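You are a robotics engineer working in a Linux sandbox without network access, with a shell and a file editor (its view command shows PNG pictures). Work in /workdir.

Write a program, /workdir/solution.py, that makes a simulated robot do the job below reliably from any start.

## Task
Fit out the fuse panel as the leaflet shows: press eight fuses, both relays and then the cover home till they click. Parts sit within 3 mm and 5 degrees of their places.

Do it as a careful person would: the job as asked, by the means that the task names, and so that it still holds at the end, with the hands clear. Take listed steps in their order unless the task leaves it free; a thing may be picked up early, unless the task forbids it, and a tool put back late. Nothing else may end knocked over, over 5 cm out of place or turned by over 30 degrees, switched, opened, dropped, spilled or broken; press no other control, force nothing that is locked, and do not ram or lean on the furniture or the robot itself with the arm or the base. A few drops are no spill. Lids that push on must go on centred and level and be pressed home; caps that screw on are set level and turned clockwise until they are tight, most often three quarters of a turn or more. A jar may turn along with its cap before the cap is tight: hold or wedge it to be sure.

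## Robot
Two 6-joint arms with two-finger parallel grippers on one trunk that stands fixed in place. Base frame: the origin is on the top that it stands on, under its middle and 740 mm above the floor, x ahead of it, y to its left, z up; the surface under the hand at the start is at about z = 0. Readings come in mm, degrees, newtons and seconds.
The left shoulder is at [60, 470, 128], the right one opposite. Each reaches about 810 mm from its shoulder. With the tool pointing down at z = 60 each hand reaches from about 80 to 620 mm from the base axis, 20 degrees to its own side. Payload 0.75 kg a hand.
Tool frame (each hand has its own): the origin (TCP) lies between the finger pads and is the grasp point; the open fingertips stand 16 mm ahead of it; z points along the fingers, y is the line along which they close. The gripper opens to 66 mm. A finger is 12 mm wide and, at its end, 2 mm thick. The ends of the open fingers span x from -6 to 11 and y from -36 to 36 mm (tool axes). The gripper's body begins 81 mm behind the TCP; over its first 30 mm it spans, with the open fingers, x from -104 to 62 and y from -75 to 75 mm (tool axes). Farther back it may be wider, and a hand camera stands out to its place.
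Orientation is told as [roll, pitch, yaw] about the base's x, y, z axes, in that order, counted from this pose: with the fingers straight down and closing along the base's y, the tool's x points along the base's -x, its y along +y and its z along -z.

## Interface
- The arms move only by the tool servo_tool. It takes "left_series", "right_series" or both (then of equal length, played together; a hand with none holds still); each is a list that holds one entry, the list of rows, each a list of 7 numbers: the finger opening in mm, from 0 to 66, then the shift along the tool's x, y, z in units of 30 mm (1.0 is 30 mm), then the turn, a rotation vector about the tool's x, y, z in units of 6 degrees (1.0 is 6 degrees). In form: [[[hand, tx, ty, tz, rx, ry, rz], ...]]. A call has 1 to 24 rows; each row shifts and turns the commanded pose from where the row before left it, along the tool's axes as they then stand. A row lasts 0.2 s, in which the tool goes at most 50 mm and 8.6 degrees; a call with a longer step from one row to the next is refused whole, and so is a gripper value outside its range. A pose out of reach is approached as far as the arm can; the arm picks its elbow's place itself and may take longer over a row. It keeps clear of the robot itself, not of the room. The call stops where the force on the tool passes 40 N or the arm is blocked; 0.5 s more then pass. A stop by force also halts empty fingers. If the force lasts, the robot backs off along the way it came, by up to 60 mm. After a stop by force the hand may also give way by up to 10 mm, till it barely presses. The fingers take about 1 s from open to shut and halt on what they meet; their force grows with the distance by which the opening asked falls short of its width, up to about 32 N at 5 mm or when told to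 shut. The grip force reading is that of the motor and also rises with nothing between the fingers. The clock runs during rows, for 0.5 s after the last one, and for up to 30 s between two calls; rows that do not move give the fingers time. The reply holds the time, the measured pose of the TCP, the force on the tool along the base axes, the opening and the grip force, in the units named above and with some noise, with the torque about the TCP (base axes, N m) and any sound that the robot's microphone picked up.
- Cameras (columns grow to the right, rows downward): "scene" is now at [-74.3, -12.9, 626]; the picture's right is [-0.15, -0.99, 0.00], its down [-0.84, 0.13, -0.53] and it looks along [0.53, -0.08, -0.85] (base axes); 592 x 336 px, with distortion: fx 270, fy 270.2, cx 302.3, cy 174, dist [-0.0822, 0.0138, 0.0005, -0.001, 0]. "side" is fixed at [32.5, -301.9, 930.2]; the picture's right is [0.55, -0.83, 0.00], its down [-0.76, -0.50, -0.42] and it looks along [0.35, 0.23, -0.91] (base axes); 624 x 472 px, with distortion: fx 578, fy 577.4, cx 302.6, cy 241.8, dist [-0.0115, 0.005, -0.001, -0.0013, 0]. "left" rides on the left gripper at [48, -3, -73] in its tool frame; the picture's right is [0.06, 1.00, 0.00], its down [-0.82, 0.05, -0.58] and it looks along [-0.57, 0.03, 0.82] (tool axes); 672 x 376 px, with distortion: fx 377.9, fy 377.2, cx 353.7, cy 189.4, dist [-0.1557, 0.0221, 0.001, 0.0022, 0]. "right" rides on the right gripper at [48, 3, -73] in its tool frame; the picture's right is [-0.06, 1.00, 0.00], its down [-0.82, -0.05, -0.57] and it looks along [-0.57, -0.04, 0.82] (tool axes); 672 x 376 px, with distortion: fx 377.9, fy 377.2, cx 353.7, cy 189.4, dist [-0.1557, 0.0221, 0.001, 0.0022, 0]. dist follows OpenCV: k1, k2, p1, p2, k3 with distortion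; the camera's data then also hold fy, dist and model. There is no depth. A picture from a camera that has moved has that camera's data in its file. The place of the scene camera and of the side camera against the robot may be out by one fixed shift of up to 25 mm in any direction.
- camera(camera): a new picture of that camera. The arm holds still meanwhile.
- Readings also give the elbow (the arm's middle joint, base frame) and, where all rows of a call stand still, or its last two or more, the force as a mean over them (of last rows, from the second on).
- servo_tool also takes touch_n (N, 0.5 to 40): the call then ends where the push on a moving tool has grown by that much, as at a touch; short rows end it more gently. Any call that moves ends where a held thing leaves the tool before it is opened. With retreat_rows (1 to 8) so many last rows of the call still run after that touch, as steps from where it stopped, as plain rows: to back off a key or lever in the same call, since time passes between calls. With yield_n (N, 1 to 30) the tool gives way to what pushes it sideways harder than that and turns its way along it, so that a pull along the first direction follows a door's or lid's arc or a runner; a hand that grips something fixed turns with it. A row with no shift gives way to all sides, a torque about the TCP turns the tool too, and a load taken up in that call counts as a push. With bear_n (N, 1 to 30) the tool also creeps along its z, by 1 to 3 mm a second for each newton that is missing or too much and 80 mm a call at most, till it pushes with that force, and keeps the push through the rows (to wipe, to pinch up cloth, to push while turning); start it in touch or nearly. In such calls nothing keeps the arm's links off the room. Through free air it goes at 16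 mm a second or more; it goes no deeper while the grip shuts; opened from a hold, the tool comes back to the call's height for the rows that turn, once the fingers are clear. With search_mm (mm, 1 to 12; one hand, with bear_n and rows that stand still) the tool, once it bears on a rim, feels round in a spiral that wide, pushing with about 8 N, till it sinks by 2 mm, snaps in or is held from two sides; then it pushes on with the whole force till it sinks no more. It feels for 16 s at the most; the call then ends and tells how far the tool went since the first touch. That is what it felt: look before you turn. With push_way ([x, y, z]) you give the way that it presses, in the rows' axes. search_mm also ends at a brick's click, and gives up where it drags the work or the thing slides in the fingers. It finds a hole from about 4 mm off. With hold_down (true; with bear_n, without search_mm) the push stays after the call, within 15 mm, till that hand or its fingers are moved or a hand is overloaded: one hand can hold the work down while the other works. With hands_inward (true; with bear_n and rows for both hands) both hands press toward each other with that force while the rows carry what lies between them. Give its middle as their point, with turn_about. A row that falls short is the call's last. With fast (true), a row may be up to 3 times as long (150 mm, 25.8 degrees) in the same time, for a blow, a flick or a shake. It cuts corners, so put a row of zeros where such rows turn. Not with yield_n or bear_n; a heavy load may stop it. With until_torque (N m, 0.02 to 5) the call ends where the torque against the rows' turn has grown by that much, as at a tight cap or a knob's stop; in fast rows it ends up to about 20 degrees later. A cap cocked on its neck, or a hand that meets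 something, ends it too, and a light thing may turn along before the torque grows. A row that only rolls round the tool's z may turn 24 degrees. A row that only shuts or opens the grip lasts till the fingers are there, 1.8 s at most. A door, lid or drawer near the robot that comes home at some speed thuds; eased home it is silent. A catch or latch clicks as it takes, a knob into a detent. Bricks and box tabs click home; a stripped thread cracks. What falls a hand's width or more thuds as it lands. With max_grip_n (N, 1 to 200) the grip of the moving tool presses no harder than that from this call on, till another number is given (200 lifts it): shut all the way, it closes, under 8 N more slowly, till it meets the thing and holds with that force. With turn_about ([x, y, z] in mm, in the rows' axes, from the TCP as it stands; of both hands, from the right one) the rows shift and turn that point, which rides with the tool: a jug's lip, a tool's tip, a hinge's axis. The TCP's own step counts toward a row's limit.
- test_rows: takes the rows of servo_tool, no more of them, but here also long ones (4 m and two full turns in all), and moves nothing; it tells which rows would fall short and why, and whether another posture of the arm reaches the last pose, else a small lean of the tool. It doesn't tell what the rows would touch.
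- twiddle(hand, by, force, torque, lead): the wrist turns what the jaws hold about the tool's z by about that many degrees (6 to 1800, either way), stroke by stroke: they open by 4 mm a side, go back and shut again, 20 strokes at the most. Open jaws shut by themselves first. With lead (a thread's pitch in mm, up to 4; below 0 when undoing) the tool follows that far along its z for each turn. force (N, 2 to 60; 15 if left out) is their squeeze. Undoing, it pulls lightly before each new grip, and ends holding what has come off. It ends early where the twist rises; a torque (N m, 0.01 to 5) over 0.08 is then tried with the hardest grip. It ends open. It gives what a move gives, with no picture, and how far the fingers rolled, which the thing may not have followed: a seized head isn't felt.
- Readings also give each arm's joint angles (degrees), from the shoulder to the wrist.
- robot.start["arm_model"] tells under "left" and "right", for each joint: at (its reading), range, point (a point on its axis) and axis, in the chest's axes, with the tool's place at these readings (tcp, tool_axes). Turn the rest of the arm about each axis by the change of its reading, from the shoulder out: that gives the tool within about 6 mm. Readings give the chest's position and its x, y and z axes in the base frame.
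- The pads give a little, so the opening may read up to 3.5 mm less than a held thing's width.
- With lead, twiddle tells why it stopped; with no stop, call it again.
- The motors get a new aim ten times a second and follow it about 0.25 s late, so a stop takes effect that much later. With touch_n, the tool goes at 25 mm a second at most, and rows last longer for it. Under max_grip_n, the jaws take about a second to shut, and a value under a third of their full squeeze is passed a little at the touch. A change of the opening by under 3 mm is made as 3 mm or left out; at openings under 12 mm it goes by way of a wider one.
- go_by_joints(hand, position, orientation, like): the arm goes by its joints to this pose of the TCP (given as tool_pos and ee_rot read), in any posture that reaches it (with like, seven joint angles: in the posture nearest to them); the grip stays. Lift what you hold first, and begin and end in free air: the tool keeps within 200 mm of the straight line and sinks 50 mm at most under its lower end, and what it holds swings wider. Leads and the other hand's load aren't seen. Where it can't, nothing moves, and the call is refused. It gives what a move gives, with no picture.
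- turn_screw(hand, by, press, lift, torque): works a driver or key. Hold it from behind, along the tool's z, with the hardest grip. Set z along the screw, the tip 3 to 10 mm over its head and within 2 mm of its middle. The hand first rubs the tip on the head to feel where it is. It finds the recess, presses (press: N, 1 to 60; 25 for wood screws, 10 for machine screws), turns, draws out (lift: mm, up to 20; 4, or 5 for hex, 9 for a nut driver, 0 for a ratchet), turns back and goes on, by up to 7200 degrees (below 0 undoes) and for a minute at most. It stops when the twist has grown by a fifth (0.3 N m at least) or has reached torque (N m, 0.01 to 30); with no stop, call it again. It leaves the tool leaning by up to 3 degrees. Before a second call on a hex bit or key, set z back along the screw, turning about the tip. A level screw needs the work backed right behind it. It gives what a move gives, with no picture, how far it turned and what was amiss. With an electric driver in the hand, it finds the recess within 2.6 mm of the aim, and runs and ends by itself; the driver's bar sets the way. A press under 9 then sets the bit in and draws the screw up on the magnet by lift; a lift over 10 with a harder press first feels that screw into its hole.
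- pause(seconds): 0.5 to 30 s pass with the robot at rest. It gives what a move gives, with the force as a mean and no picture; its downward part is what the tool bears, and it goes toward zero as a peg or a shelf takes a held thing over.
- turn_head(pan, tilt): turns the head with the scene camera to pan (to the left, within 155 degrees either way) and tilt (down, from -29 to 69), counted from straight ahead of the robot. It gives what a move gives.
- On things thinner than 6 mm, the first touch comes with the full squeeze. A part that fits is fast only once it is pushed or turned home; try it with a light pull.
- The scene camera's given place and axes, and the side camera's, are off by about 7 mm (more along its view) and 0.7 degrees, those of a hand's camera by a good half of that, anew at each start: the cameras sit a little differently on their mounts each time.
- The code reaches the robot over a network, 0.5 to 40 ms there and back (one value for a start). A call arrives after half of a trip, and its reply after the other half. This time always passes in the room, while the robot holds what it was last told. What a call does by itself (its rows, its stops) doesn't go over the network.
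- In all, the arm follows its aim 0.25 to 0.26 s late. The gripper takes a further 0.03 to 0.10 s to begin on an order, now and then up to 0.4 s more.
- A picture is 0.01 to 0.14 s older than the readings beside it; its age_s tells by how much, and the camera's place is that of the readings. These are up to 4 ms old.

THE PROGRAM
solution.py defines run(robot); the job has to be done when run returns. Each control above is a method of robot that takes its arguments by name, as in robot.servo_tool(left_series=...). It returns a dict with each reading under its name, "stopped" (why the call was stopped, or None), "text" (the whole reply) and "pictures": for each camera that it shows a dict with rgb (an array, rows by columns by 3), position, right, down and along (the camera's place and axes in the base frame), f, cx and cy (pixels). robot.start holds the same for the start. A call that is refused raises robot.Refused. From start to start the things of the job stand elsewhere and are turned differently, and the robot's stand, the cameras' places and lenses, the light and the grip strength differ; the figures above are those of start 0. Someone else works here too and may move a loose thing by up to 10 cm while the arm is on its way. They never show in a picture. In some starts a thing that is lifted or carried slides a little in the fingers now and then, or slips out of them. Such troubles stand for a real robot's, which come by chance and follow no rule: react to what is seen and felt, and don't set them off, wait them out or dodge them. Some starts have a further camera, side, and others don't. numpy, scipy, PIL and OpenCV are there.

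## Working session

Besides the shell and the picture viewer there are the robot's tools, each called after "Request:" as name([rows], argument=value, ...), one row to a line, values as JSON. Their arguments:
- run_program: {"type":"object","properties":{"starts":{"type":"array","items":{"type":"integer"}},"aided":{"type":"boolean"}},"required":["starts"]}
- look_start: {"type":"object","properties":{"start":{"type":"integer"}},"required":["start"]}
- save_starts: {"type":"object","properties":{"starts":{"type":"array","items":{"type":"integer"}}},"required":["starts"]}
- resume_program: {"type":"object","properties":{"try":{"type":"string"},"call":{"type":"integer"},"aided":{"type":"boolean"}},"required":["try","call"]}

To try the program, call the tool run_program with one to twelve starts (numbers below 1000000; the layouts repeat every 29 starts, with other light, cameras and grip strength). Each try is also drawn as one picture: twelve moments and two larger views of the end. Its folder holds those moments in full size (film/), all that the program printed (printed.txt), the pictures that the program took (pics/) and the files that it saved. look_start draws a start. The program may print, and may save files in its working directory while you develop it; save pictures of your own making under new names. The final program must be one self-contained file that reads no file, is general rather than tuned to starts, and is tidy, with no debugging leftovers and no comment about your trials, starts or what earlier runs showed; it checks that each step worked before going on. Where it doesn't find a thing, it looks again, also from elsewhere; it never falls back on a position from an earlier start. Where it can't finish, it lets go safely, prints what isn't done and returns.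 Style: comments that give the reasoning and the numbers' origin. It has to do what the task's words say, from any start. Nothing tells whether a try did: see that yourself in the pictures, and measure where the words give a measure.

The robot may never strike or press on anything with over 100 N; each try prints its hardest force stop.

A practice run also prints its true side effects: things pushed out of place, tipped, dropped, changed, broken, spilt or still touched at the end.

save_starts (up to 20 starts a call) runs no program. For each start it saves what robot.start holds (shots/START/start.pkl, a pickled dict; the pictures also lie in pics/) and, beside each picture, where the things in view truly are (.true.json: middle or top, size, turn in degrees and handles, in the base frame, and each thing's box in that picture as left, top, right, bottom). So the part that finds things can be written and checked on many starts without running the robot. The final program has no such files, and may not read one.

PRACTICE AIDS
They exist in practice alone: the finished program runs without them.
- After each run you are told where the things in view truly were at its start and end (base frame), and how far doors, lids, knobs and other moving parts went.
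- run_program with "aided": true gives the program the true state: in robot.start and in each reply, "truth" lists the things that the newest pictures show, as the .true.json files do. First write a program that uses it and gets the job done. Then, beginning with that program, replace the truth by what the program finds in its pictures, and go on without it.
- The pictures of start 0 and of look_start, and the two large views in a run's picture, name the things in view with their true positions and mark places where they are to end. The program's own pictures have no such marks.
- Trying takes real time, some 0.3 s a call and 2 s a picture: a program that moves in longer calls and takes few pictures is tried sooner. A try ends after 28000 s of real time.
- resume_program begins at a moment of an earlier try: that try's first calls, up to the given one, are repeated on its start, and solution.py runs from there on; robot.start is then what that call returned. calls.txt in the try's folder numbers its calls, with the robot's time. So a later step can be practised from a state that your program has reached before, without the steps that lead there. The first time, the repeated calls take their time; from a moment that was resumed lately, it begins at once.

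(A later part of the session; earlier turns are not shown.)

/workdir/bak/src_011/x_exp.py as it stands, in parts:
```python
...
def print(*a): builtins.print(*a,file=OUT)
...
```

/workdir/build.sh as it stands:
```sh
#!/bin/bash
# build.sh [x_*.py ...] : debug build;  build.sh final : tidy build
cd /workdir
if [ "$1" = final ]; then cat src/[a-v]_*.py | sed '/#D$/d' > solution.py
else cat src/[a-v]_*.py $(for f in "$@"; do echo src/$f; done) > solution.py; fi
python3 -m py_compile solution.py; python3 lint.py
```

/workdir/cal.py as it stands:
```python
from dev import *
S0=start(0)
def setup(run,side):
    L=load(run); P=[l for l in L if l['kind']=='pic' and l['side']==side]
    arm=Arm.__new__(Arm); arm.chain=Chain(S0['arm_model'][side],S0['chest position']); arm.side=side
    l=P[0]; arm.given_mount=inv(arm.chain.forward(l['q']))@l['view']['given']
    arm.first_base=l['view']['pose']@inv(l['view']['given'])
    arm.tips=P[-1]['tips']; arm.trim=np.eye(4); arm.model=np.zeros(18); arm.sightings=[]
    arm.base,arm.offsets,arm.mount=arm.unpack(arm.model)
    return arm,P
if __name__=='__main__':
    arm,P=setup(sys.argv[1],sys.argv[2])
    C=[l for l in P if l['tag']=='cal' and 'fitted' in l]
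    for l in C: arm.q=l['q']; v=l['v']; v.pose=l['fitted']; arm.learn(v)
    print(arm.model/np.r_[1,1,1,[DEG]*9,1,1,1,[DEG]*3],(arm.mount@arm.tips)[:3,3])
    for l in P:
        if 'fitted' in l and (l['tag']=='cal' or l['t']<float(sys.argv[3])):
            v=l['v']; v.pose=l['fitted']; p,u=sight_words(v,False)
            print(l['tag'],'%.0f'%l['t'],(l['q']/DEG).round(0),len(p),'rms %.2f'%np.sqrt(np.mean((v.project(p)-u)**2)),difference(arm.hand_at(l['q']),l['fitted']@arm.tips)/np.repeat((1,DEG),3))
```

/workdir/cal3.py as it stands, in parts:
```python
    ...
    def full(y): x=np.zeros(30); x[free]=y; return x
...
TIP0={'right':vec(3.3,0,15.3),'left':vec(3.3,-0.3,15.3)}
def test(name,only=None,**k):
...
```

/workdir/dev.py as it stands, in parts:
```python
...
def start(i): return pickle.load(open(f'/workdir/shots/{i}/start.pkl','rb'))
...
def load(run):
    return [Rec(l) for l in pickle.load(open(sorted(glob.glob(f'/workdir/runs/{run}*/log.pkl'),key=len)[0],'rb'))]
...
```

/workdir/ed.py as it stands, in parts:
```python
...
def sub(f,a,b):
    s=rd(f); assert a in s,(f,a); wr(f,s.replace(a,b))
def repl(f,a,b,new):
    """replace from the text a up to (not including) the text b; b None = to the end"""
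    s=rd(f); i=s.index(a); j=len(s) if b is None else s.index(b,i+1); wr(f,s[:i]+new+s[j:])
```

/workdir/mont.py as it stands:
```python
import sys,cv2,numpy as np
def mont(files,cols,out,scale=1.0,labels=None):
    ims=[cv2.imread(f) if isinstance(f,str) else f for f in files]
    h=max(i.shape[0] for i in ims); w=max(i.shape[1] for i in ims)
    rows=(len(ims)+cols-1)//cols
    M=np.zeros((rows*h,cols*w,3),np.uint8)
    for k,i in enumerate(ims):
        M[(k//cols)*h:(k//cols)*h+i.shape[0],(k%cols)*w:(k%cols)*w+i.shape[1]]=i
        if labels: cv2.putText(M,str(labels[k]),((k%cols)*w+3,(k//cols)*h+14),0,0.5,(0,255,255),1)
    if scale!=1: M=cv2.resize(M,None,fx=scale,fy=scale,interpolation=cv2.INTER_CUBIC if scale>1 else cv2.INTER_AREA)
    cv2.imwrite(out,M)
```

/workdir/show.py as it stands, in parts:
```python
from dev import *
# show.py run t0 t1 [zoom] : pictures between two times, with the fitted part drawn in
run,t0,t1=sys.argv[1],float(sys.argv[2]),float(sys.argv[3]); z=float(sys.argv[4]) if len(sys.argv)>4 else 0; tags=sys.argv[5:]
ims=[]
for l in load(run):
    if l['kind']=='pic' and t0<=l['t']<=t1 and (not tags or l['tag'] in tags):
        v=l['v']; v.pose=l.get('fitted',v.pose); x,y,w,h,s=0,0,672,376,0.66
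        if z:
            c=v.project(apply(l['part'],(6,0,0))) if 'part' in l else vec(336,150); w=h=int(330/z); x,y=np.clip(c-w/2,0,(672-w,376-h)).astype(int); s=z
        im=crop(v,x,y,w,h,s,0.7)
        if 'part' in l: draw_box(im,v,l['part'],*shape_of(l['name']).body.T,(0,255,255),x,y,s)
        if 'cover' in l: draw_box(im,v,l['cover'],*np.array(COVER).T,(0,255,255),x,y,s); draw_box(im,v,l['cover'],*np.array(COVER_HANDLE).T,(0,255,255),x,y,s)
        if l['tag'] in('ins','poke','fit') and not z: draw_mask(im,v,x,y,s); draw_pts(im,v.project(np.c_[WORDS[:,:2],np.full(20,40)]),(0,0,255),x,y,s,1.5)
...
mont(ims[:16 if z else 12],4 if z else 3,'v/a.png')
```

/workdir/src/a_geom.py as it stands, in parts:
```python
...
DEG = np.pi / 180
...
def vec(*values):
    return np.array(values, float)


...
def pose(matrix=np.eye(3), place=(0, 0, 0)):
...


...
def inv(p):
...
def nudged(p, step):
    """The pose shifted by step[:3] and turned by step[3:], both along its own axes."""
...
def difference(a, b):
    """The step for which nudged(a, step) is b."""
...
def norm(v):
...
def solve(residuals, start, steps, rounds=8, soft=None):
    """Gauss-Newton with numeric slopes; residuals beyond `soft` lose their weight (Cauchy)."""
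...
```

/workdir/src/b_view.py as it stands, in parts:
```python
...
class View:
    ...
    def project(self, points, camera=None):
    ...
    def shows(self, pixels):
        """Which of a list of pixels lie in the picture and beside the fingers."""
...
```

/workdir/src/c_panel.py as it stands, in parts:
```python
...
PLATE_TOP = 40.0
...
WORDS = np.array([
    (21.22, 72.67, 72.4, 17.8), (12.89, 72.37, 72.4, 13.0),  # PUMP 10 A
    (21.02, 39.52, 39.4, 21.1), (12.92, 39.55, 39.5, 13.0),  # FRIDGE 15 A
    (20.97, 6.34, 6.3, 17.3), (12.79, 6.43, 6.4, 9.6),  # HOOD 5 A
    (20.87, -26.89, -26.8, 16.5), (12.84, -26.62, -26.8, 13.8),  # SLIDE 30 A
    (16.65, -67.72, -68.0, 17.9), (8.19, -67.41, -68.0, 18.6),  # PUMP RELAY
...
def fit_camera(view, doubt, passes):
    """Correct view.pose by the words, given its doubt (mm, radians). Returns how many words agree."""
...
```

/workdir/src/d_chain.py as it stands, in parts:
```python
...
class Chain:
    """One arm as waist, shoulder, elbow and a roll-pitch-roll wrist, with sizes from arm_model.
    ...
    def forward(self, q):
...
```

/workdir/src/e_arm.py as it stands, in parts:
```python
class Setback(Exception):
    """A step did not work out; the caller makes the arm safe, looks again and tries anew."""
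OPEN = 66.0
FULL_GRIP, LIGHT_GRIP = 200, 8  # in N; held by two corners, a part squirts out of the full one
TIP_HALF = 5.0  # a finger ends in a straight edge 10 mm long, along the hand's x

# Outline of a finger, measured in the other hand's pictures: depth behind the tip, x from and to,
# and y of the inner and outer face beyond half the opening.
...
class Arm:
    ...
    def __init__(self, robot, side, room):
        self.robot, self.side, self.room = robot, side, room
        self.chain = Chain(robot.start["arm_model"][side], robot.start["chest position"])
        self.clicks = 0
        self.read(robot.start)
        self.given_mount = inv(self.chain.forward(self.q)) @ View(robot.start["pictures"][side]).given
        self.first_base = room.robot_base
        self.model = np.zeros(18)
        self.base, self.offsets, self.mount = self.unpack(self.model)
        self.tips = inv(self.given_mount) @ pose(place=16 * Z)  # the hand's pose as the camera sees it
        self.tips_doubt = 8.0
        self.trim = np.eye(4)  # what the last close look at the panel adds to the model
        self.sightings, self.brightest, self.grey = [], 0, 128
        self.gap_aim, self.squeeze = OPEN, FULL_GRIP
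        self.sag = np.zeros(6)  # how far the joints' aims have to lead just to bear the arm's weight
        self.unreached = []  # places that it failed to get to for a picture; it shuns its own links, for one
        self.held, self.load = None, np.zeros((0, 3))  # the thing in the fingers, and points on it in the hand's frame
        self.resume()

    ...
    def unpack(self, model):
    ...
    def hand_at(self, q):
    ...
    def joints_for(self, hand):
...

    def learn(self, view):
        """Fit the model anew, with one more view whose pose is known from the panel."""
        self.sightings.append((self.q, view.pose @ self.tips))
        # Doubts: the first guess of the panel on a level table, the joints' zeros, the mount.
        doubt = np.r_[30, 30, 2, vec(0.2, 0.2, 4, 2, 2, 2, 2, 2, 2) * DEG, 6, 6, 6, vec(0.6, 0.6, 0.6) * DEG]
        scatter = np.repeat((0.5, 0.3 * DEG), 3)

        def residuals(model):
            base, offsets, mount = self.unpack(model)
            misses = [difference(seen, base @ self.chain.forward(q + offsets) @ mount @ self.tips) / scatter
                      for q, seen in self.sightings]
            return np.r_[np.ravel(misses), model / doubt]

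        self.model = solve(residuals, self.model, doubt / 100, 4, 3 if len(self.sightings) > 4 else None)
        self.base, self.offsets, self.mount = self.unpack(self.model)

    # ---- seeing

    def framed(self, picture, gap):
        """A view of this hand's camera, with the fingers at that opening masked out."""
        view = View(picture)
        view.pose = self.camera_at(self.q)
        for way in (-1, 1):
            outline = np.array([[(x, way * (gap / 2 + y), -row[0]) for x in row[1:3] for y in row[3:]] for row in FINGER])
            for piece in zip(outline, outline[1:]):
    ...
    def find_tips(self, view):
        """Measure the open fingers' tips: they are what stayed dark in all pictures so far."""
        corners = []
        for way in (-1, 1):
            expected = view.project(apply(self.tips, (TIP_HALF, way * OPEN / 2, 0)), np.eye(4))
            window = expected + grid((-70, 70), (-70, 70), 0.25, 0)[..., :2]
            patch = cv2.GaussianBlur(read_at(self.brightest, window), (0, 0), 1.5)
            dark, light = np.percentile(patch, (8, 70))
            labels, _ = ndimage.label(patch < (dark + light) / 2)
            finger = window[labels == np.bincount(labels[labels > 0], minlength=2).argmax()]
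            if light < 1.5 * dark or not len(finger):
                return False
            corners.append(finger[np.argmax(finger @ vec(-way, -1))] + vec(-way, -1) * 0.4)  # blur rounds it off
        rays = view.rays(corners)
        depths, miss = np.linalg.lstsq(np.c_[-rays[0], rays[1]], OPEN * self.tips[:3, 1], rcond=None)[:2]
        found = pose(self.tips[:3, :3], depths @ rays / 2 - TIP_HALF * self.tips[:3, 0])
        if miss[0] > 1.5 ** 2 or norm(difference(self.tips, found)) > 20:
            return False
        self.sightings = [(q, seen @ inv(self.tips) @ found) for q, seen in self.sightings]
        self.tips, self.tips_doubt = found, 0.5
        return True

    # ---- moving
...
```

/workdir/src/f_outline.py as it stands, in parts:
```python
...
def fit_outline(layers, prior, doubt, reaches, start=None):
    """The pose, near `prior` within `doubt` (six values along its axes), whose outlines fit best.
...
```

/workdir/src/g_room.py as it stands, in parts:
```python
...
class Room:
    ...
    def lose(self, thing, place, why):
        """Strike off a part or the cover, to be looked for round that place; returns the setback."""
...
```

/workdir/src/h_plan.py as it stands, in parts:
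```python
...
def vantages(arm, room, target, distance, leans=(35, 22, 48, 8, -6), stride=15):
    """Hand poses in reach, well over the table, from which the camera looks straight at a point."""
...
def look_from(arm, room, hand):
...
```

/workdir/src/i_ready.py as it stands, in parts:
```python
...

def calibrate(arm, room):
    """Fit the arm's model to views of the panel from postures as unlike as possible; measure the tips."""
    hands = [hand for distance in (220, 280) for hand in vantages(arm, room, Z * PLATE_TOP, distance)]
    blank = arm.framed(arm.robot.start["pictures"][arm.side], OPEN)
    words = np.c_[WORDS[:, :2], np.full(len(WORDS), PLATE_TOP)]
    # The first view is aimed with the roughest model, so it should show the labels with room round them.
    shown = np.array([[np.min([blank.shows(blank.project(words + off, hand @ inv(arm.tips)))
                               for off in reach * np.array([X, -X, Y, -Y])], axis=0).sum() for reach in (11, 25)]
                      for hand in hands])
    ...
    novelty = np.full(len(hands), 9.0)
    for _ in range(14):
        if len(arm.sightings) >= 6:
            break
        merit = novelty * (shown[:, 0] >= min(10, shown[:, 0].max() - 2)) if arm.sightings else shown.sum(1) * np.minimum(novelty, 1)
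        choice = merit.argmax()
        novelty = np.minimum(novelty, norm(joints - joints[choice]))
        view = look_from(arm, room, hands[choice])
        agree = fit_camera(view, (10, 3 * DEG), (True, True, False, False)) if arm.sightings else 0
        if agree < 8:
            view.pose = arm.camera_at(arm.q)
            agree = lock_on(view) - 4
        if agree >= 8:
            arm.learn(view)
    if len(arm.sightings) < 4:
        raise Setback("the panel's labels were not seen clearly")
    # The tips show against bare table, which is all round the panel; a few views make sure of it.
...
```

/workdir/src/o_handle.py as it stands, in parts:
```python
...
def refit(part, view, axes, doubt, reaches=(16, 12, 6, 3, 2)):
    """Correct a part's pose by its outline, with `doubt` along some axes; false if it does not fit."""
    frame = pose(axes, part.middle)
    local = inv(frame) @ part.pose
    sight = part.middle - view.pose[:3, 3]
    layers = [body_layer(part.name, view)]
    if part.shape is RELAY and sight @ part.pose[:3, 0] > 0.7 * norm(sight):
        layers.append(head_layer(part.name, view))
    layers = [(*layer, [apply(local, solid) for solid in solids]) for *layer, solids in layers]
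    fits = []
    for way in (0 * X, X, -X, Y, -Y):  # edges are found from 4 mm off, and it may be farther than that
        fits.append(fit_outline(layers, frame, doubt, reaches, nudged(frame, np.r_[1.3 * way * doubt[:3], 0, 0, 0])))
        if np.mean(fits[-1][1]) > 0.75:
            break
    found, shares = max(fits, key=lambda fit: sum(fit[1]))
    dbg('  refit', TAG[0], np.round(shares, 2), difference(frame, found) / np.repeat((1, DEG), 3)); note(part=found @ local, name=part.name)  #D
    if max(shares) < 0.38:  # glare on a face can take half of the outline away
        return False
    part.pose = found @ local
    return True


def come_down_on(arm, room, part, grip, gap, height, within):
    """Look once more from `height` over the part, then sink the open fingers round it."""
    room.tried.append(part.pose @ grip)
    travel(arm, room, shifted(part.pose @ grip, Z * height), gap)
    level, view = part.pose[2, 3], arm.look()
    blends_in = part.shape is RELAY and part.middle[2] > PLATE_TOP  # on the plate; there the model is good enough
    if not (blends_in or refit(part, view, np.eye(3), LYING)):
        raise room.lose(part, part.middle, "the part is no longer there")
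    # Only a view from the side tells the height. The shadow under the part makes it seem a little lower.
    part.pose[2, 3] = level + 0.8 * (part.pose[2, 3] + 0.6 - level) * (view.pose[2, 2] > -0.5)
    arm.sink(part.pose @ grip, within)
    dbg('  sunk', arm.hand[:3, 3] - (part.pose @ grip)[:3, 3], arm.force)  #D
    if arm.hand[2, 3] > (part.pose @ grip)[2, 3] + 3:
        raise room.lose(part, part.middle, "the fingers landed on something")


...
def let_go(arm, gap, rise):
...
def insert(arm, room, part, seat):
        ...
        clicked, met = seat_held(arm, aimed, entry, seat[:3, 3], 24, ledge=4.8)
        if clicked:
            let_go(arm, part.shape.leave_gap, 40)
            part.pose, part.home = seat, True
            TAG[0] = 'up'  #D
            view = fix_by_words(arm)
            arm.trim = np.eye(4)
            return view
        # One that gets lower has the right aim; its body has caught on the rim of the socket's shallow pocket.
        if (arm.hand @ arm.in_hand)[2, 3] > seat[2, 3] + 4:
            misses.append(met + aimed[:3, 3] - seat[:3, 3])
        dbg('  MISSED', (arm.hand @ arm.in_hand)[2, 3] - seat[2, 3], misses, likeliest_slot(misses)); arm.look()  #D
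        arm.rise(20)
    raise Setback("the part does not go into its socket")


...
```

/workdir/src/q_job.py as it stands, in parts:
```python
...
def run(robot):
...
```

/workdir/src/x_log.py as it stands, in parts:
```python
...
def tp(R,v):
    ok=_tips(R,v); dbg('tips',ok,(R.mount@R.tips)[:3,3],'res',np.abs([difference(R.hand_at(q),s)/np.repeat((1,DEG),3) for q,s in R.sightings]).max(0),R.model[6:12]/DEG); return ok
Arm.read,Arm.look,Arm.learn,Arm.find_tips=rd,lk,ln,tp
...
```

```bash
cd /workdir && cat > cal6.py <<'E'
from cal3 import *
import cal3,copy
cal3.TIP0.update(right=vec(3.4,0,15.2),left=vec(3.4,0,15.2))
test('B.6',tipsd=.6); test('md.4',tipsd=.6,md=.4); test('sc.4/.4',tipsd=.6,sc=(.4,.4)); test('sc.7/.25',tipsd=.6,sc=(.7,.25)); test('sc.5/.5 md.4',tipsd=.6,sc=(.5,.5),md=.4)
for tag in ('review','up'):
    for e in D:
        e.setdefault('cal0',e['cal']); e['cal']=e['cal0']+[s for s in e['more'] if s[2]==tag][:1]
    test('+'+tag,tipsd=.6)
E
python3 cal6.py
```

```text
B.6 ins rms [0.88 0.75 1.06 0.25 1.11 0.22] mean [-0.56  0.23  0.88  0.1   0.88  0.13] take z -0.75 sd 0.97 ['148r 2.7']
md.4 ins rms [0.87 0.74 1.05 0.25 1.11 0.22] mean [-0.56  0.23  0.88  0.1   0.88  0.13] take z -0.75 sd 0.96 ['148r 2.6']
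sc.4/.4 ins rms [0.9  0.75 1.03 0.27 1.11 0.23] mean [-0.57  0.2   0.85  0.12  0.88  0.13] take z -0.73 sd 1.07 ['148r 3.4']
sc.7/.25 ins rms [0.87 0.8  1.11 0.24 1.11 0.22] mean [-0.54  0.3   0.96  0.08  0.88  0.14] take z -0.76 sd 0.82 []
sc.5/.5 md.4 ins rms [0.87 0.76 1.06 0.27 1.13 0.23] mean [-0.54  0.23  0.89  0.11  0.91  0.13] take z -0.69 sd 0.95 ['148r 2.7']
+review ins rms [0.94 0.68 0.98 0.24 1.1  0.2 ] mean [-0.65  0.22  0.83  0.1   0.87  0.12] take z -0.87 sd 0.79 []
+up ins rms [0.81 0.42 0.74 0.22 1.05 0.17] mean [-0.52  0.09  0.58  0.09  0.81  0.08] take z -0.93 sd 0.99 ['148r 1.8']
```

```bash
cd /workdir && cat > cal6.py <<'E'
from cal3 import *
import cal3,copy
cal3.TIP0.update(right=vec(3.4,0,15.2),left=vec(3.4,0,15.2))
test('sc1/.25',tipsd=.6,sc=(1,.25)); test('sc.7/.2',tipsd=.5,sc=(.7,.2)); test('sc.8/.3',tipsd=.5,sc=(.8,.3));  test('sc.7/.25',tipsd=.5,sc=(.7,.25)); test('sc.7/.25 soft2',tipsd=.5,sc=(.7,.25),soft=2)
E
python3 cal6.py; python3 show.py 044_start151 880 1000 3 take examine put pick
```

```text
sc1/.25 ins rms [0.87 0.91 1.21 0.24 1.11 0.22] mean [-0.52  0.41  1.06  0.07  0.89  0.15] take z -0.76 sd 0.71 []
sc.7/.2 ins rms [0.87 0.81 1.11 0.24 1.1  0.22] mean [-0.54  0.32  0.95  0.08  0.88  0.14] take z -0.76 sd 0.80 []
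sc.8/.3 ins rms [0.85 0.83 1.14 0.24 1.11 0.21] mean [-0.52  0.35  0.99  0.08  0.89  0.14] take z -0.73 sd 0.73 []
sc.7/.25 ins rms [0.86 0.8  1.1  0.24 1.11 0.21] mean [-0.54  0.32  0.95  0.08  0.88  0.14] take z -0.75 sd 0.78 []
sc.7/.25 soft2 ins rms [0.86 0.79 1.1  0.24 1.12 0.21] mean [-0.54  0.32  0.94  0.08  0.89  0.14] take z -0.71 sd 0.85 ['148r 1.8']
```

View /workdir/v/a.png

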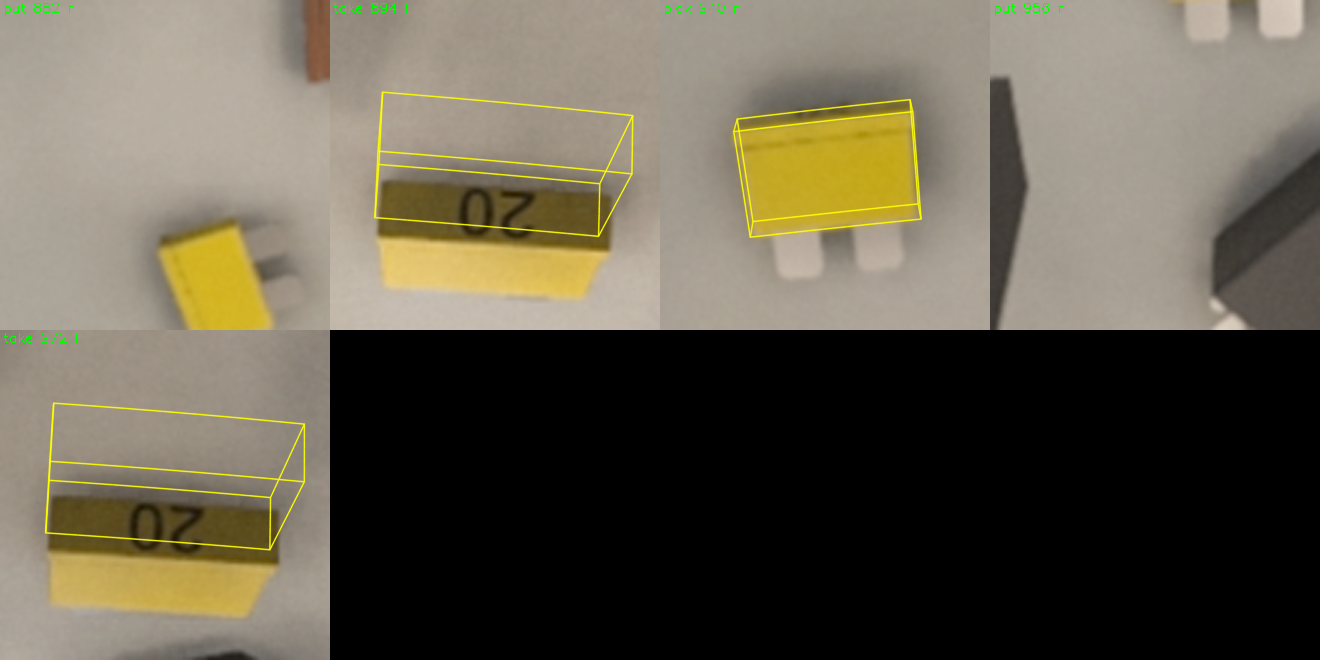

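```bash
cd /workdir && cat > st10.py <<'E'
from dev import *
import collections
ch=Chain(start(0)['arm_model']['right'],start(0)['chest position']); print('crank',ch.crank/DEG,ch.low/DEG,ch.high/DEG)
B=collections.defaultdict(list); F=[]
for d in sorted(sum([glob.glob('runs/%s*'%r) for r in ('033','037','044')],[])):
    m=collections.defaultdict(lambda:999)
    for l in load(d[5:]):
        b=(l['q'][2]-ch.crank)/DEG
        if l['kind']=='mv' if 'q' in l else False:
            m[l['tag']+l['side'][0]]=min(m[l['tag']+l['side'][0]],b)
            if l['hand'][2,3]>75 and l['tag'] not in('fit',): F.append((b,norm(l['F'])))
    for k,v in m.items(): B[k].append(v)
for k,v in sorted(B.items()): print(k,len(v),np.sort(v)[:7].round())
F=np.array(F)
for a in range(15,80,5):
    f=F[(F[:,0]>=a)&(F[:,0]<a+5),1]
    if len(f): print(a,len(f),np.percentile(f,(50,95,100)).round())
E
sed -i "s/        b=(l\['q'\]\[2\]-ch.crank)\/DEG/        b=(l['q'][2]-ch.crank)\/DEG if 'q' in l else 0/" st10.py; python3 st10.py
```

```text
crank 11.222543432743793 [ -60. -104.    2. -175. -105. -175.] [ 76.6  70.  178.  175.  126.  175. ]
call 36 [ 0.  2.  2.  4. 17. 19. 19.]
calr 36 [ 4. 14. 15. 15. 16. 16. 17.]
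coverl 33 [47. 48. 54. 60. 62. 67. 67.]
coverr 3 [18. 25. 41.]
dragl 3 [22. 43. 48.]
dragr 2 [15. 17.]
fallenl 2 [40. 67.]
fallenr 2 [22. 31.]
fitl 32 [17. 37. 37. 37. 38. 39. 39.]
fitr 3 [19. 24. 28.]
insl 15 [42. 42. 48. 53. 61. 63. 64.]
insr 36 [38. 41. 41. 42. 42. 43. 44.]
l 36 [ 4.  7.  9. 10. 14. 14. 15.]
leafletr 36 [25. 27. 28. 29. 30. 30. 31.]
pickl 25 [17. 17. 26. 27. 33. 33. 33.]
pickr 36 [15. 17. 19. 20. 22. 22. 23.]
pokel 2 [61. 94.]
poker 5 [29. 48. 57. 64. 70.]
putl 26 [16. 17. 18. 18. 19. 21. 21.]
putr 36 [13. 15. 16. 16. 17. 17. 18.]
r 36 [57. 61. 62. 62. 62. 64. 64.]
reviewl 26 [21. 21. 22. 23. 23. 23. 23.]
reviewr 36 [37. 47. 60. 60. 62. 62. 62.]
safel 23 [ 2. 24. 32. 44. 45. 47. 54.]
safer 23 [19. 20. 20. 21. 24. 25. 32.]
searchl 36 [17. 17. 17. 17. 17. 17. 18.]
searchr 36 [15. 15. 16. 16. 16. 17. 18.]
takel 15 [44. 51. 53. 57. 58. 60. 68.]
taker 36 [18. 20. 20. 21. 43. 48. 49.]
upr 1 [88.]
15 100 [16. 19. 24.]
20 258 [14. 19. 23.]
25 275 [15. 19. 23.]
30 338 [14. 18. 22.]
35 384 [13. 17. 20.]
40 380 [12. 17. 19.]
45 340 [12. 16. 18.]
50 404 [10. 15. 17.]
55 319 [ 6. 14. 16.]
60 454 [ 6. 13. 15.]
65 492 [ 5. 12. 14.]
70 536 [ 5. 11. 13.]
75 655 [ 5. 12. 13.]
```

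```bash
cd /workdir && for r in 044_start141 033_start122 033_start123 028_start114 025_start33 025_start70 032_start64 042_start134; do echo == $r; grep -B6 "shut on nothing" runs/$r/out.txt | grep -E "fetch|take|refit|sunk|gap|examine" | cut -c1-130; done; grep -B5 -A6 "landed" runs/044_start146/out.txt | cut -c1-150
```

```text
== 044_start141
671 fetch red [ -70.34 -308.13    2.46] right gap 31.1 lean 0 -> [110.  -50.    1.7]
685   refit pick [0.82] [-8.72  2.38  0.83 -0.   -0.02  0.95]
690   sunk [-0.01 -0.33  0.24] [-7.3 -3.   5.8]
691   gap 0.0
== 033_start122
310   examine brown 1 True [-153.29 -176.85    2.46] [0. 0. 1.] 0.78 0.5
315   examine brown 2 True [-153.24 -176.78    2.46] [0. 0. 1.] 0.7 0.53
315 fetch green [  34.2  -315.28    2.46] right gap 31.1 lean 0 -> [-190.  -130.     1.7]
329   refit pick [0.86] [ 8.04 -7.14  1.38  0.06  0.1  -0.36]
334   sunk [-0.12  0.36  0.98] [-4.4 -0.3 11.8]
336   gap 0.0
== 033_start123
415 fetch blue [-83.88 119.84   5.01] right gap 38.6 lean -30 -> [-171.66  -27.87   12.32]
434   refit pick [0.58] [-2.43 -2.72  1.52  0.46  1.3  -1.24]
437   sunk [-0.21 -0.61 -0.37] [-4.2 -5.6  2.3]
440   gap 0.0
1322   sunk [0.08 0.15 0.36] [ 0.6 -0.6  3.2]
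1323   gap 0.0
== 028_start114
636 fetch blue [-140.19  -90.78    2.46] right gap 31.1 lean 0 -> [130.  -30.    1.7]
653   refit pick [0.83] [ 0.93 -0.73 -0.77  0.02 -0.06  0.98]
656   sunk [ 0.23 -0.45  0.34] [0.7 2.  2.9]
657   gap 0.0
== 025_start33
462 fetch orange [119.96 -89.17   2.46] right gap 31.1 lean 0 -> [-130.   -30.     1.7]
477   refit pick [0.78] [ 0.41 -0.49 -0.23  0.08  0.07 -1.49]
480   sunk [-0.21  0.15 -0.05] [1.3 1.  5.5]
482   gap 0.0
== 025_start70
980   examine yellow 2 True [-107.69   31.52    2.46] [0. 0. 1.] 0.44 0.19
986   examine yellow 3 True [-107.84   31.57    2.46] [0. 0. 1.] 0.56 1.06
986 fetch yellow [-107.84   31.57    2.46] right gap 31.1 lean 0 -> [-170.    10.     1.7]
1002   refit pick [0.99] [-0.22 -0.41 -1.09 -0.1   0.02  1.31]
1005   sunk [-0.26  0.27 -0.12] [-1.3 -5.2  1.9]
1006   gap 0.0
== 032_start64
452   examine blue 1 True [-170.13 -116.06    2.46] [0. 0. 1.] 0.86 0.07
458   examine blue 2 True [-170.06 -116.25    2.46] [0. 0. 1.] 0.81 0.97
458 fetch blue [  -4.16 -292.25    2.46] right gap 31.1 lean -15 -> [-170.     30.      2.99]
472   refit pick [1.] [ 0.46 -0.71  0.16  0.06  0.06  0.16]
475   sunk [ 0.31 -0.26 -0.03] [0.7 0.9 3.3]
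476   gap 0.0
== 042_start134
308   examine relay 1 True [ 92.77 101.91   7.5 ] [0. 0. 1.] 0.68 0.15
315   examine relay 2 True [ 92.33 101.16   7.5 ] [0. 0. 1.] 0.58 0.16
315 fetch green [109.7   -2.1    2.46] right gap 31.1 lean 0 -> [-130.   -30.     1.7]
333   refit pick [0.93] [-0.13  0.39 -2.17 -0.    0.24  3.1 ]
336   sunk [-0.51 -0.4  -0.37] [-4.4 -4.6  1.5]
338   gap 0.0
418   head 1.0 [ 0.03 -0.04]
418 RESULT green 30.0 -27
418 fetch orange [  84.61 -107.35    2.46] right gap 31.1 lean -15 -> [-190.   -110.      2.99]
430   refit pick [0.79] [-0.39 -0.3   1.64  0.08 -0.06  1.13]
432   sunk [-0.65  1.64  9.94] [-0.3 -0.7  9.3]
432 SETBACK the fingers landed on something
449 search [  84.22 -107.65    2.46] 130 3
453   examine orange 1 True [  85.07 -107.1     2.46] [0. 0. 1.] 0.82 0.5
458   examine orange 2 True [  84.45 -107.39    2.46] [0. 0. 1.] 0.76 0.87
458 fetch orange [  84.45 -107.39    2.46] right gap 34.6 lean -15 -> [-169.38  -29.68    2.99]
473   refit pick [0.85] [ 2.1  -0.43  1.99 -0.38  0.24  0.93]
478   sunk [-0.1   0.21  0.92] [-8.2 -4.3 11.2]
```

```bash
cd /workdir && cp -r src bak/src_044 && cat ed.py && python3 - <<'E'
from ed import *
sub('e_arm','''TIP_HALF = 5.0  # a finger ends in a straight edge 10 mm long, along the hand's x
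''','''TIP_HALF = 5.0  # a finger ends in a straight edge 10 mm long, along the hand's x
TIPS = vec(3.4, 0, 15.2)  # the middle of those edges in the tool's frame, as the hands' cameras measure it
''')
sub('e_arm',"self.tips = inv(self.given_mount) @ pose(place=16 * Z)","self.tips = inv(self.given_mount) @ pose(place=TIPS)")
repl('e_arm','    def learn(self, view):','    # ---- seeing','''    def learn(self, view):
        """Take in one more view whose pose is known from the panel."""
        self.sightings.append((self.q, view.pose))
        self.fit_model()

    def fit_model(self):
        """The views alone leave the camera's mount unsure by 4 mm; the tips' known place pins it down."""
        # Doubts: the first guess of the panel on a level table, the joints' zeros, the mount.
        doubt = np.r_[30, 30, 2, vec(0.2, 0.2, 4, 2, 2, 2, 2, 2, 2) * DEG, 6, 6, 6, vec(0.6, 0.6, 0.6) * DEG]
        scatter = np.repeat((0.8, 0.27 * DEG), 3)

        def residuals(model):
            base, offsets, mount = self.unpack(model)
            misses = [difference(seen @ self.tips, base @ self.chain.forward(q + offsets) @ mount @ self.tips) / scatter
                      for q, seen in self.sightings]
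            return np.r_[np.ravel(misses), ((mount @ self.tips)[:3, 3] - TIPS) / self.tips_doubt, model / doubt]

        self.model = solve(residuals, self.model, doubt / 100, 3)
        if len(self.sightings) > 4:  # enough to outvote a bad one
            self.model = solve(residuals, self.model, doubt / 100, 4, 3)
        self.base, self.offsets, self.mount = self.unpack(self.model)

''')
sub('e_arm','''        self.sightings = [(q, seen @ inv(self.tips) @ found) for q, seen in self.sightings]
        self.tips, self.tips_doubt = found, 0.5
''','''        self.tips, self.tips_doubt = found, 0.5
        self.fit_model()
''')
sub('x_log',"difference(R.hand_at(q),s)/np","difference(R.hand_at(q),s@R.tips)/np")
repl('i_ready','def calibrate(arm, room):','        agree = fit_camera(view, (10, 3','''def next_vantage(arm, room, visited):
    """A pose that shows the panel's labels, from a posture as unlike the visited ones as possible."""
    hands = [hand for distance in (220, 280) for hand in vantages(arm, room, Z * PLATE_TOP, distance)]
    if not hands:
        arm.unreached.clear()
        raise Setback("the camera does not get over the panel")
    blank = arm.framed(arm.robot.start["pictures"][arm.side], OPEN)
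    words = np.c_[WORDS[:, :2], np.full(len(WORDS), PLATE_TOP)]
    # The first view is aimed with the roughest model, so it should show the labels with room round them.
    shown = np.array([[np.min([blank.shows(blank.project(words + off, hand @ inv(arm.tips)))
                               for off in reach * np.array([X, -X, Y, -Y])], axis=0).sum() for reach in (11, 25)]
                      for hand in hands])
    joints = np.array([arm.joints_for(hand) for hand in hands])
    novelty = np.min([norm((joints - q) * vec(3, 3, 3, 1, 1, 0.5)) for q in visited] + [np.full(len(hands), 9)], axis=0)
    if arm.sightings:
        return hands[np.argmax(novelty * (shown[:, 0] >= min(10, shown[:, 0].max() - 2)))]
    return hands[np.argmax(shown.sum(1) * np.minimum(novelty, 1))]


def calibrate(arm, room):
    """Fit the arm's model to six views of the panel, and measure the tips."""
    visited = [q for q, _ in arm.sightings]
    for _ in range(14):
        if len(arm.sightings) >= 6:
            break
        view = look_from(arm, room, next_vantage(arm, room, visited))
        visited.append(arm.q)
''')
sub('o_handle','''    for way in (0 * X, X, -X, Y, -Y):  # edges are found from 4 mm off, and it may be farther than that
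        fits.append(fit_outline(layers, frame, doubt, reaches, nudged(frame, np.r_[1.3 * way * doubt[:3], 0, 0, 0])))''',
'''    for way in (0 * X, X, -X, Y, -Y, Z, -Z):  # edges are found from 4 mm off, and it may be farther than that
        fits.append(fit_outline(layers, frame, doubt, reaches, frame @ pose(place=1.3 * doubt[0] * way)))''')
E
cat src/i_ready.py | sed -n 10,60p; grep -n "sightings" src/*.py
```

```text
def rd(f): return open('/workdir/src/'+f.removesuffix('.py')+'.py').read()
def wr(f,s): open('/workdir/src/'+f.removesuffix('.py')+'.py','w').write(s)
def sub(f,a,b):
    s=rd(f); assert a in s,(f,a); wr(f,s.replace(a,b))
def repl(f,a,b,new):
    """replace from the text a up to (not including) the text b; b None = to the end"""
    s=rd(f); i=s.index(a); j=len(s) if b is None else s.index(b,i+1); wr(f,s[:i]+new+s[j:])


def next_vantage(arm, room, visited):
    """A pose that shows the panel's labels, from a posture as unlike the visited ones as possible."""
    hands = [hand for distance in (220, 280) for hand in vantages(arm, room, Z * PLATE_TOP, distance)]
    if not hands:
        arm.unreached.clear()
        raise Setback("the camera does not get over the panel")
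    blank = arm.framed(arm.robot.start["pictures"][arm.side], OPEN)
    words = np.c_[WORDS[:, :2], np.full(len(WORDS), PLATE_TOP)]
    # The first view is aimed with the roughest model, so it should show the labels with room round them.
    shown = np.array([[np.min([blank.shows(blank.project(words + off, hand @ inv(arm.tips)))
                               for off in reach * np.array([X, -X, Y, -Y])], axis=0).sum() for reach in (11, 25)]
                      for hand in hands])
    joints = np.array([arm.joints_for(hand) for hand in hands])
    novelty = np.min([norm((joints - q) * vec(3, 3, 3, 1, 1, 0.5)) for q in visited] + [np.full(len(hands), 9)], axis=0)
    if arm.sightings:
        return hands[np.argmax(novelty * (shown[:, 0] >= min(10, shown[:, 0].max() - 2)))]
    return hands[np.argmax(shown.sum(1) * np.minimum(novelty, 1))]


def calibrate(arm, room):
    """Fit the arm's model to six views of the panel, and measure the tips."""
    visited = [q for q, _ in arm.sightings]
    for _ in range(14):
        if len(arm.sightings) >= 6:
            break
        view = look_from(arm, room, next_vantage(arm, room, visited))
        visited.append(arm.q)
        agree = fit_camera(view, (10, 3 * DEG), (True, True, False, False)) if arm.sightings else 0
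        if agree < 8:
            view.pose = arm.camera_at(arm.q)
            agree = lock_on(view) - 4
        if agree >= 8:
            arm.learn(view)
    if len(arm.sightings) < 4:
        raise Setback("the panel's labels were not seen clearly")
    # The tips show against bare table, which is all round the panel; a few views make sure of it.
    side = np.sign(arm.chain.shoulder[1])
    for count, (x, y) in enumerate([(-170, 120), (-190, 20), (-140, 210), (120, 160), (-170, -80), (120, 60)]):
        view = watch(arm, room, vec(x, side * y, 0), 260)
        if count >= 1 and view and arm.find_tips(view):
            return
    raise Setback("the fingertips were not seen clearly")
src/e_arm.py:44:        self.sightings, self.brightest, self.grey = [], 0, 128
src/e_arm.py:71:        self.sightings.append((self.q, view.pose))
src/e_arm.py:83:                      for q, seen in self.sightings]
src/e_arm.py:87:        if len(self.sightings) > 4:  # enough to outvote a bad one
src/f_outline.py:60:        sightings = []
src/f_outline.py:68:            sightings.append((view, points[found], normals[found], edges[found], len(points)))
src/f_outline.py:72:            return [((view.project(apply(p, points)) - edges) * normals).sum(1) for view, points, normals, edges, _ in sightings]
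src/f_outline.py:77:    return nudged(prior, step), [(np.abs(miss) < 1).sum() / max(seen[-1], 12) for miss, seen in zip(misses(step), sightings)]
src/i_ready.py:26:    if arm.sightings:
src/i_ready.py:33:    visited = [q for q, _ in arm.sightings]
src/i_ready.py:35:        if len(arm.sightings) >= 6:
src/i_ready.py:39:        agree = fit_camera(view, (10, 3 * DEG), (True, True, False, False)) if arm.sightings else 0
src/i_ready.py:45:    if len(arm.sightings) < 4:
src/x_log.py:20:    ok=_tips(R,v); dbg('tips',ok,(R.mount@R.tips)[:3,3],'res',np.abs([difference(R.hand_at(q),s@R.tips)/np.repeat((1,DEG),3) for q,s in R.sightings]).max(0),R.model[6:12]/DEG); return ok
```

```bash
cd /workdir && python3 - <<'E'
from ed import *
sub('o_handle','''    if arm.hand[2, 3] > (part.pose @ grip)[2, 3] + 3:
''','''    # Where the model is off, it is the table that holds the hand up early: so each further try allows more.
    if arm.hand[2, 3] > (part.pose @ grip)[2, 3] + min(2 + len(room.tried), 7):
''')
sub('o_handle','''        # One that gets lower has the right aim;''','''        if arm.hand[2, 3] - TIP_HALF * abs(arm.hand[2, 0]) < PLATE_TOP + 2:
            let_go(arm, part.shape.leave_gap, 40)
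            raise room.lose(part, seat[:3, 3], "the tips have met the plate; the part has yet to be pressed home")
        # One that gets lower than the plate has the right aim;''')
sub('o_handle',"# One that gets lower than the plate has the right aim; its body has caught on the rim of the socket's shallow pocket.","# One that stalls under 4 mm has the right aim; its body has caught on the rim of the socket's shallow pocket.")
E
./build.sh x_log.py
```

```text
ATTR? arm __dict__ 2238
ATTR? room __dict__ 2240
```

Request:
run_program(starts=[148,151], aided=true)

```text
start 148: the program ran to its end; ended at 1540 s after 1139 calls; force stops 0; side effects: none; picture: runs/045_start148/film.png
truly, at the start (base frame, mm): red blade fuse middle [498.0, -288.0, 3.0], turned -120.0 degrees; blue blade fuse middle [186.0, 55.0, 3.0], turned -33.0 degrees; orange blade fuse middle [486.0, 6.0, 3.0], turned -47.0 degrees; green blade fuse middle [404.0, -321.0, 3.0], turned -149.0 degrees; brown blade fuse middle [193.0, -114.0, 3.0], turned -5.0 degrees; yellow blade fuse middle [438.0, -18.0, 3.0], turned 85.0 degrees; red blade fuse middle [253.0, -136.0, 3.0], turned 139.0 degrees; blue blade fuse middle [182.0, -258.0, 3.0], turned -46.0 degrees; relay middle [446.0, -311.0, 8.0], turned 177.0 degrees; relay middle [500.0, -81.0, 8.0], turned -98.0 degrees; clear panel cover middle [364.0, 185.0, 28.0], turned 175.0 degrees; purple blade fuse middle [335.0, -189.0, 18.0], turned -90.0 degrees; white blade fuse middle [263.0, -231.0, 18.0], turned -90.0 degrees; fuse holder middle [355.0, -210.0, 9.0], turned -90.0 degrees; leaflet middle [629.0, -10.0, 133.0], turned -90.0 degrees; small pumpkin roll middle [265.0, -470.0, 37.0], turned -90.0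 degrees
truly, at the end (base frame, mm): red blade fuse middle [338.0, -4.0, 40.0], turned 90.0 degrees; blue blade fuse middle [338.0, -37.0, 40.0], turned 90.0 degrees; orange blade fuse middle [385.0, -4.0, 40.0], turned 90.0 degrees; green blade fuse middle [385.0, -37.0, 41.0], turned 90.0 degrees; brown blade fuse middle [338.0, 62.0, 41.0], turned 90.0 degrees; yellow blade fuse middle [338.0, 29.0, 40.0], turned 90.0 degrees; red blade fuse middle [385.0, 62.0, 40.0], turned 90.0 degrees; blue blade fuse middle [385.0, 29.0, 40.0], turned 90.0 degrees; relay middle [338.0, -78.0, 46.0], turned 90.0 degrees; relay middle [385.0, -78.0, 47.0], turned 90.0 degrees; clear panel cover middle [355.0, -10.0, 58.0], turned 90.0 degrees; small pumpkin roll middle [265.0, -470.0, 37.0], turned -90.0 degrees; mill paddle middle [325.0, 375.0, 62.0], turned -90.0 degrees; food mill bowl middle [377.0, 615.0, 66.0], turned -90.0 degrees; sugared slate board middle [265.0, -470.0, 4.0], turned -90.0 degrees; bearing sleeve middle [410.0, 410.0, 32.0], turned -90.0 degrees
Setback: the part has slid in the fingers
Setback: the part has slid in the fingers
Setback: the part has slid in the fingers
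Setback: the fingers shut on nothing
Setback: the part is not where it was left
VERDICT ok [1. 1.]

start 151: the program ran to its end; ended at 1157 s after 868 calls; force stops 0; side effects: none; picture: runs/045_start151/film.png
truly, at the start (base frame, mm): red blade fuse middle [460.0, -105.0, 3.0], turned 139.0 degrees; blue blade fuse middle [350.0, -305.0, 3.0], turned -170.0 degrees; orange blade fuse middle [433.0, -301.0, 3.0], turned -18.0 degrees; green blade fuse middle [389.0, -322.0, 3.0], turned -24.0 degrees; brown blade fuse middle [199.0, -189.0, 3.0], turned 135.0 degrees; yellow blade fuse middle [511.0, -230.0, 3.0], turned 105.0 degrees; red blade fuse middle [231.0, 32.0, 3.0], turned 83.0 degrees; blue blade fuse middle [451.0, 14.0, 3.0], turned 2.0 degrees; relay middle [549.0, -335.0, 8.0], turned -127.0 degrees; relay middle [169.0, -66.0, 8.0], turned 101.0 degrees; clear panel cover middle [375.0, 190.0, 28.0], turned -6.0 degrees; white blade fuse middle [263.0, -231.0, 18.0], turned -90.0 degrees; leaflet middle [628.0, 15.0, 133.0], turned -92.0 degrees; purple blade fuse middle [335.0, -189.0, 18.0], turned -90.0 degrees; fuse holder middle [355.0, -210.0, 9.0], turned -90.0 degrees; brass crank nut middle [410.0, 340.0, 16.0], turned -90.0 degrees
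truly, at the end (base frame, mm): red blade fuse middle [385.0, 62.0, 40.0], turned 90.0 degrees; blue blade fuse middle [338.0, -37.0, 41.0], turned 90.0 degrees; orange blade fuse middle [385.0, -4.0, 40.0], turned 90.0 degrees; green blade fuse middle [385.0, -37.0, 41.0], turned 90.0 degrees; brown blade fuse middle [338.0, 62.0, 40.0], turned 90.0 degrees; yellow blade fuse middle [338.0, 29.0, 40.0], turned 90.0 degrees; red blade fuse middle [338.0, -4.0, 40.0], turned 90.0 degrees; blue blade fuse middle [385.0, 29.0, 40.0], turned 90.0 degrees; relay middle [338.0, -78.0, 46.0], turned 90.0 degrees; relay middle [385.0, -78.0, 46.0], turned 90.0 degrees; clear panel cover middle [355.0, -10.0, 58.0], turned -90.0 degrees; small pumpkin roll middle [265.0, -470.0, 37.0], turned -90.0 degrees; mill paddle middle [325.0, 375.0, 62.0], turned -90.0 degrees; food mill bowl middle [377.0, 615.0, 66.0], turned -90.0 degrees; sugared slate board middle [265.0, -470.0, 4.0], turned -90.0 degrees; bearing sleeve middle [410.0, 410.0, 32.0], turned -90.0 degrees
VERDICT ok [1. 1.]
```

```bash
cd /workdir && python3 st9.py 045; grep " tips " runs/045*/out.txt | cut -c1-170; cat > dg2.py <<'E'
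import subprocess,sys,re
t=subprocess.run(['python3','dg.py',*sys.argv[1:]],capture_output=True,text=True).stdout
for l in t.splitlines(): print(re.sub(r' d\[.*','',l)[:170])
E
python3 dg2.py 045_start148
```

```text
045_start148 blur 1.12 mean 99 t-b 1.8 grip [-1.2  0.4] table -1.4
045_start151 blur 0.92 mean 102 t-b 0.9 grip [-0.7 -0.2] table -0.4
runs/045_start148/out.txt:56 tips True [ 2.91 -0.71 14.93] res [1.58 0.91 1.79 0.38 0.65 0.2 ] [ 0.79  0.41 -0.11  0.09  3.7   1.18]
runs/045_start148/out.txt:109 tips True [ 3.63  0.14 15.41] res [0.9  1.58 0.64 0.55 0.85 0.46] [-0.72 -0.32  0.39  2.44 -0.97 -2.48]
runs/045_start151/out.txt:53 tips True [ 3.48  0.15 15.24] res [0.38 0.73 0.69 0.23 0.28 0.19] [ 0.83 -0.4   0.09 -2.98 -1.64 -2.66]
runs/045_start151/out.txt:104 tips True [ 3.7  -0.04 15.1 ] res [1.26 1.24 0.59 0.3  0.77 0.19] [-0.2  -0.03  0.13 -0.36  1.93 -1.44]
== runs/045_start148
370 gre Fr Tr45 g-0.8,+0.4 w3:0.4 w3:0.6 h-1.6
400 SETBACK the part has slid in the fingers
431 gre Tr45 g-1.4,+0.6 w3:0.4 w3:0.6 h0.1
512 ora Fr(l15) Tr45 g-1.1,+0.1 w4:0.1 w4:0.6 h0.1
589 blu Fr Tr45 g-2.0,+0.3 w5:0.3 w3:0.3 h-0.0
663 red Fr Tr45 g-0.7,+0.1 w3:0.5 w3:0.4 h-1.1
688 SETBACK the part has slid in the fingers
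720 red Tr45 g-0.8,+0.3 w5:0.2 w3:0.3 h0.1
802 blu Fl Tr45 g-1.7,+0.5 w8:0.4 w11:0.1 h-1.5
834 SETBACK the part has slid in the fingers
864 blu Tr45 g-2.4,+0.8 w10:0.5 w11:0.2 h0.0
 Fr
921 SETBACK the fingers shut on nothing
991 red Fr Tr50 g-0.6,+0.4 w12:0.1 w12:0.2 h0.1
1027 DRAG yellow [86.96 -8.11  2.46] right [ 0.    0.21 -0.98] [20.  0.  0.]
 s2.1/1.8
1058 drag [11.   -1.16  2.37] [-12.1 -12.3  -0.8]
1059 drag [16.25 -0.4   1.59] [-13.3 -13.   -0.8]
1059 drag [17.35 -0.51  2.5 ] [-12.5 -13.    0.6]
1068 SETBACK the part is not where it was left
1093 DRAG yellow [85.59 -9.18  2.46] right [ 0.    0.21 -0.98] [33.81 -9.06  0.  ]
 s0.4/2.0
1128 drag [20.2  -2.55  1.  ] [-12.3  -8.4   4.7]
1129 drag [31.63 -6.72  1.16] [-12.5  -9.8   4.4]
1130 drag [33.72 -7.53  0.97] [-12.1  -8.6   5.3]
1174 yel Fr(l-15) Tl50 g+0.2,-0.3 w12:1.3 w12:0.1 h0.1
1260 bro Fr Tl45 g+0.6,+0.2 w9:1.5 w9:0.3 h0.1
1350 rel Fr(l15) s0.7/-1.3 Tr45 s1.4/-1.1 g-0.5,-0.7 w2:0.9 w3:0.9 h-0.2
1439 rel Fr s1.2/-1.3 Tr45 s0.4/-1.5 g+0.2,-0.4 w8:1.1 w10:0.4 h-0.4
 h-0.2 h0.0(0.00) h-0.1 h-0.1 h-0.3 h0.1 h-0.1 h0.0(0.00) h-0.1 h-0.1 h-0.3 h-0.7 w7:0.7 w4:0.3 w4:0.1
1540 END cpu 176
```

```bash
cd /workdir && cat src/x_drop.py; echo ----; cat src/x_m2.py; echo ----; cat src/x_m3.py; echo; cat build.sh
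```

```text
# test hook: let go of the held thing near the panel now and then
RNG=[None]; DROPS={}
def drop(arm,room,name,where):
    DROPS[name]=DROPS.get(name,0)+1
    arm.shift(where[:3,3]-arm.hand[:3,3]) if norm((where-arm.hand)[:3,3])<70 else travel(arm,room,where)
    arm.rest()
    dbg('DROP',name,(arm.hand@arm.in_hand)[:3,3])
    arm.rest(1,arm.gap+14); arm.rest(3); arm.shift(Z*20)
    raise Setback('test drop')
_fit_on,_insert2,_run2=fit_on,insert,run
def fit_on(arm,room,seat):
    r=RNG[0]
    if DROPS.get('cover',0)==0 and NCOVER:
        drop(arm,room,'cover',shifted(arm.hand,vec(r.uniform(-20,20),r.uniform(-45,0),10)))
    if DROPS.get('cover',0)<NCOVER:
        drop(arm,room,'cover',shifted(pose(rot(Z*r.uniform(-.3,.3)))@seat@inv(arm.in_hand),vec(r.uniform(-50,15),r.uniform(-40,70),r.uniform(42,70))))
    _fit_on(arm,room,seat)
def insert(arm,room,part,seat):
    r=RNG[0]; key=(part.name,*seat[:2,3].tolist())
    if DROPS.get(key,0)<NPART(part.name):
        drop(arm,room,key,shifted(seat@inv(arm.in_hand),vec(r.uniform(-25,5),r.uniform(-15,15),r.uniform(35,70))))
    return _insert2(arm,room,part,seat)
def run(robot):
    RNG[0]=np.random.default_rng(int(abs(robot.start['left_tool_pos'][0]*1000+robot.start['right_tool_pos'][1]*77)))
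    _run2(robot)
----
NCOVER=0; NPART=lambda n:3 if n=='relay' else 1 if n=='green' else 0
def fill(self,name,x,y):
    if name=='relay' or y<0 or name=='brown': _fill(self,name,x,y)
_fill,Job.fill=Job.fill,fill
----

# test hook: only skew grips; few parts; one drag; the cover by way of another place
_fg=fetch_grips; CNT=[0]
def fetch_grips(part):
    G=_fg(part)
    if part.pose[2,2]<0.99 or getattr(part,'n',0)>=3: return G
    want=(24,36,12)[(getattr(part,'n',0)+CNT[0])%3]
    S=[g for g in G if abs(np.arccos(min(abs(g[0][:3,1]@part.pose[:3,1]),1))/DEG-want)<1]
    return S+G
_bring=Job.bring
def bring(self,name,ways):
    part=self.room.loose(name)[0]; CNT[0]+=1
    if name in('green','relay','red'):
        plan=plan_drag(nearest_first(self.arms,part.middle),self.room,part)
        if plan and not getattr(part,'dragged',0):
            part.dragged=1
            dbg('DRAG',part.name,part.middle,plan[0].side,plan[1][:3,2],plan[2]); drag(self.arms,self.room,part,*plan); dbg('DRAGGED',part.middle)
    while getattr(part,'n',0)<3:
        self.move_one([part],ways); part.n=getattr(part,'n',0)+1
    return _bring(self,name,ways)
Job.bring=bring
def fill(self,name,x,y):
    if x>0: _fill(self,name,x,y)
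_fill,Job.fill=Job.fill,fill
_pc=plan_cover; PC=[0]
def plan_cover(arms,room,start,goals):
    PC[0]+=1
    return None if PC[0]==1 else _pc(arms,room,start,goals)

#!/bin/bash
# build.sh [x_*.py ...] : debug build;  build.sh final : tidy build
cd /workdir
if [ "$1" = final ]; then cat src/[a-v]_*.py | sed '/#D$/d' > solution.py
else cat src/[a-v]_*.py $(for f in "$@"; do echo src/$f; done) > solution.py; fi
python3 -m py_compile solution.py; python3 lint.py
```

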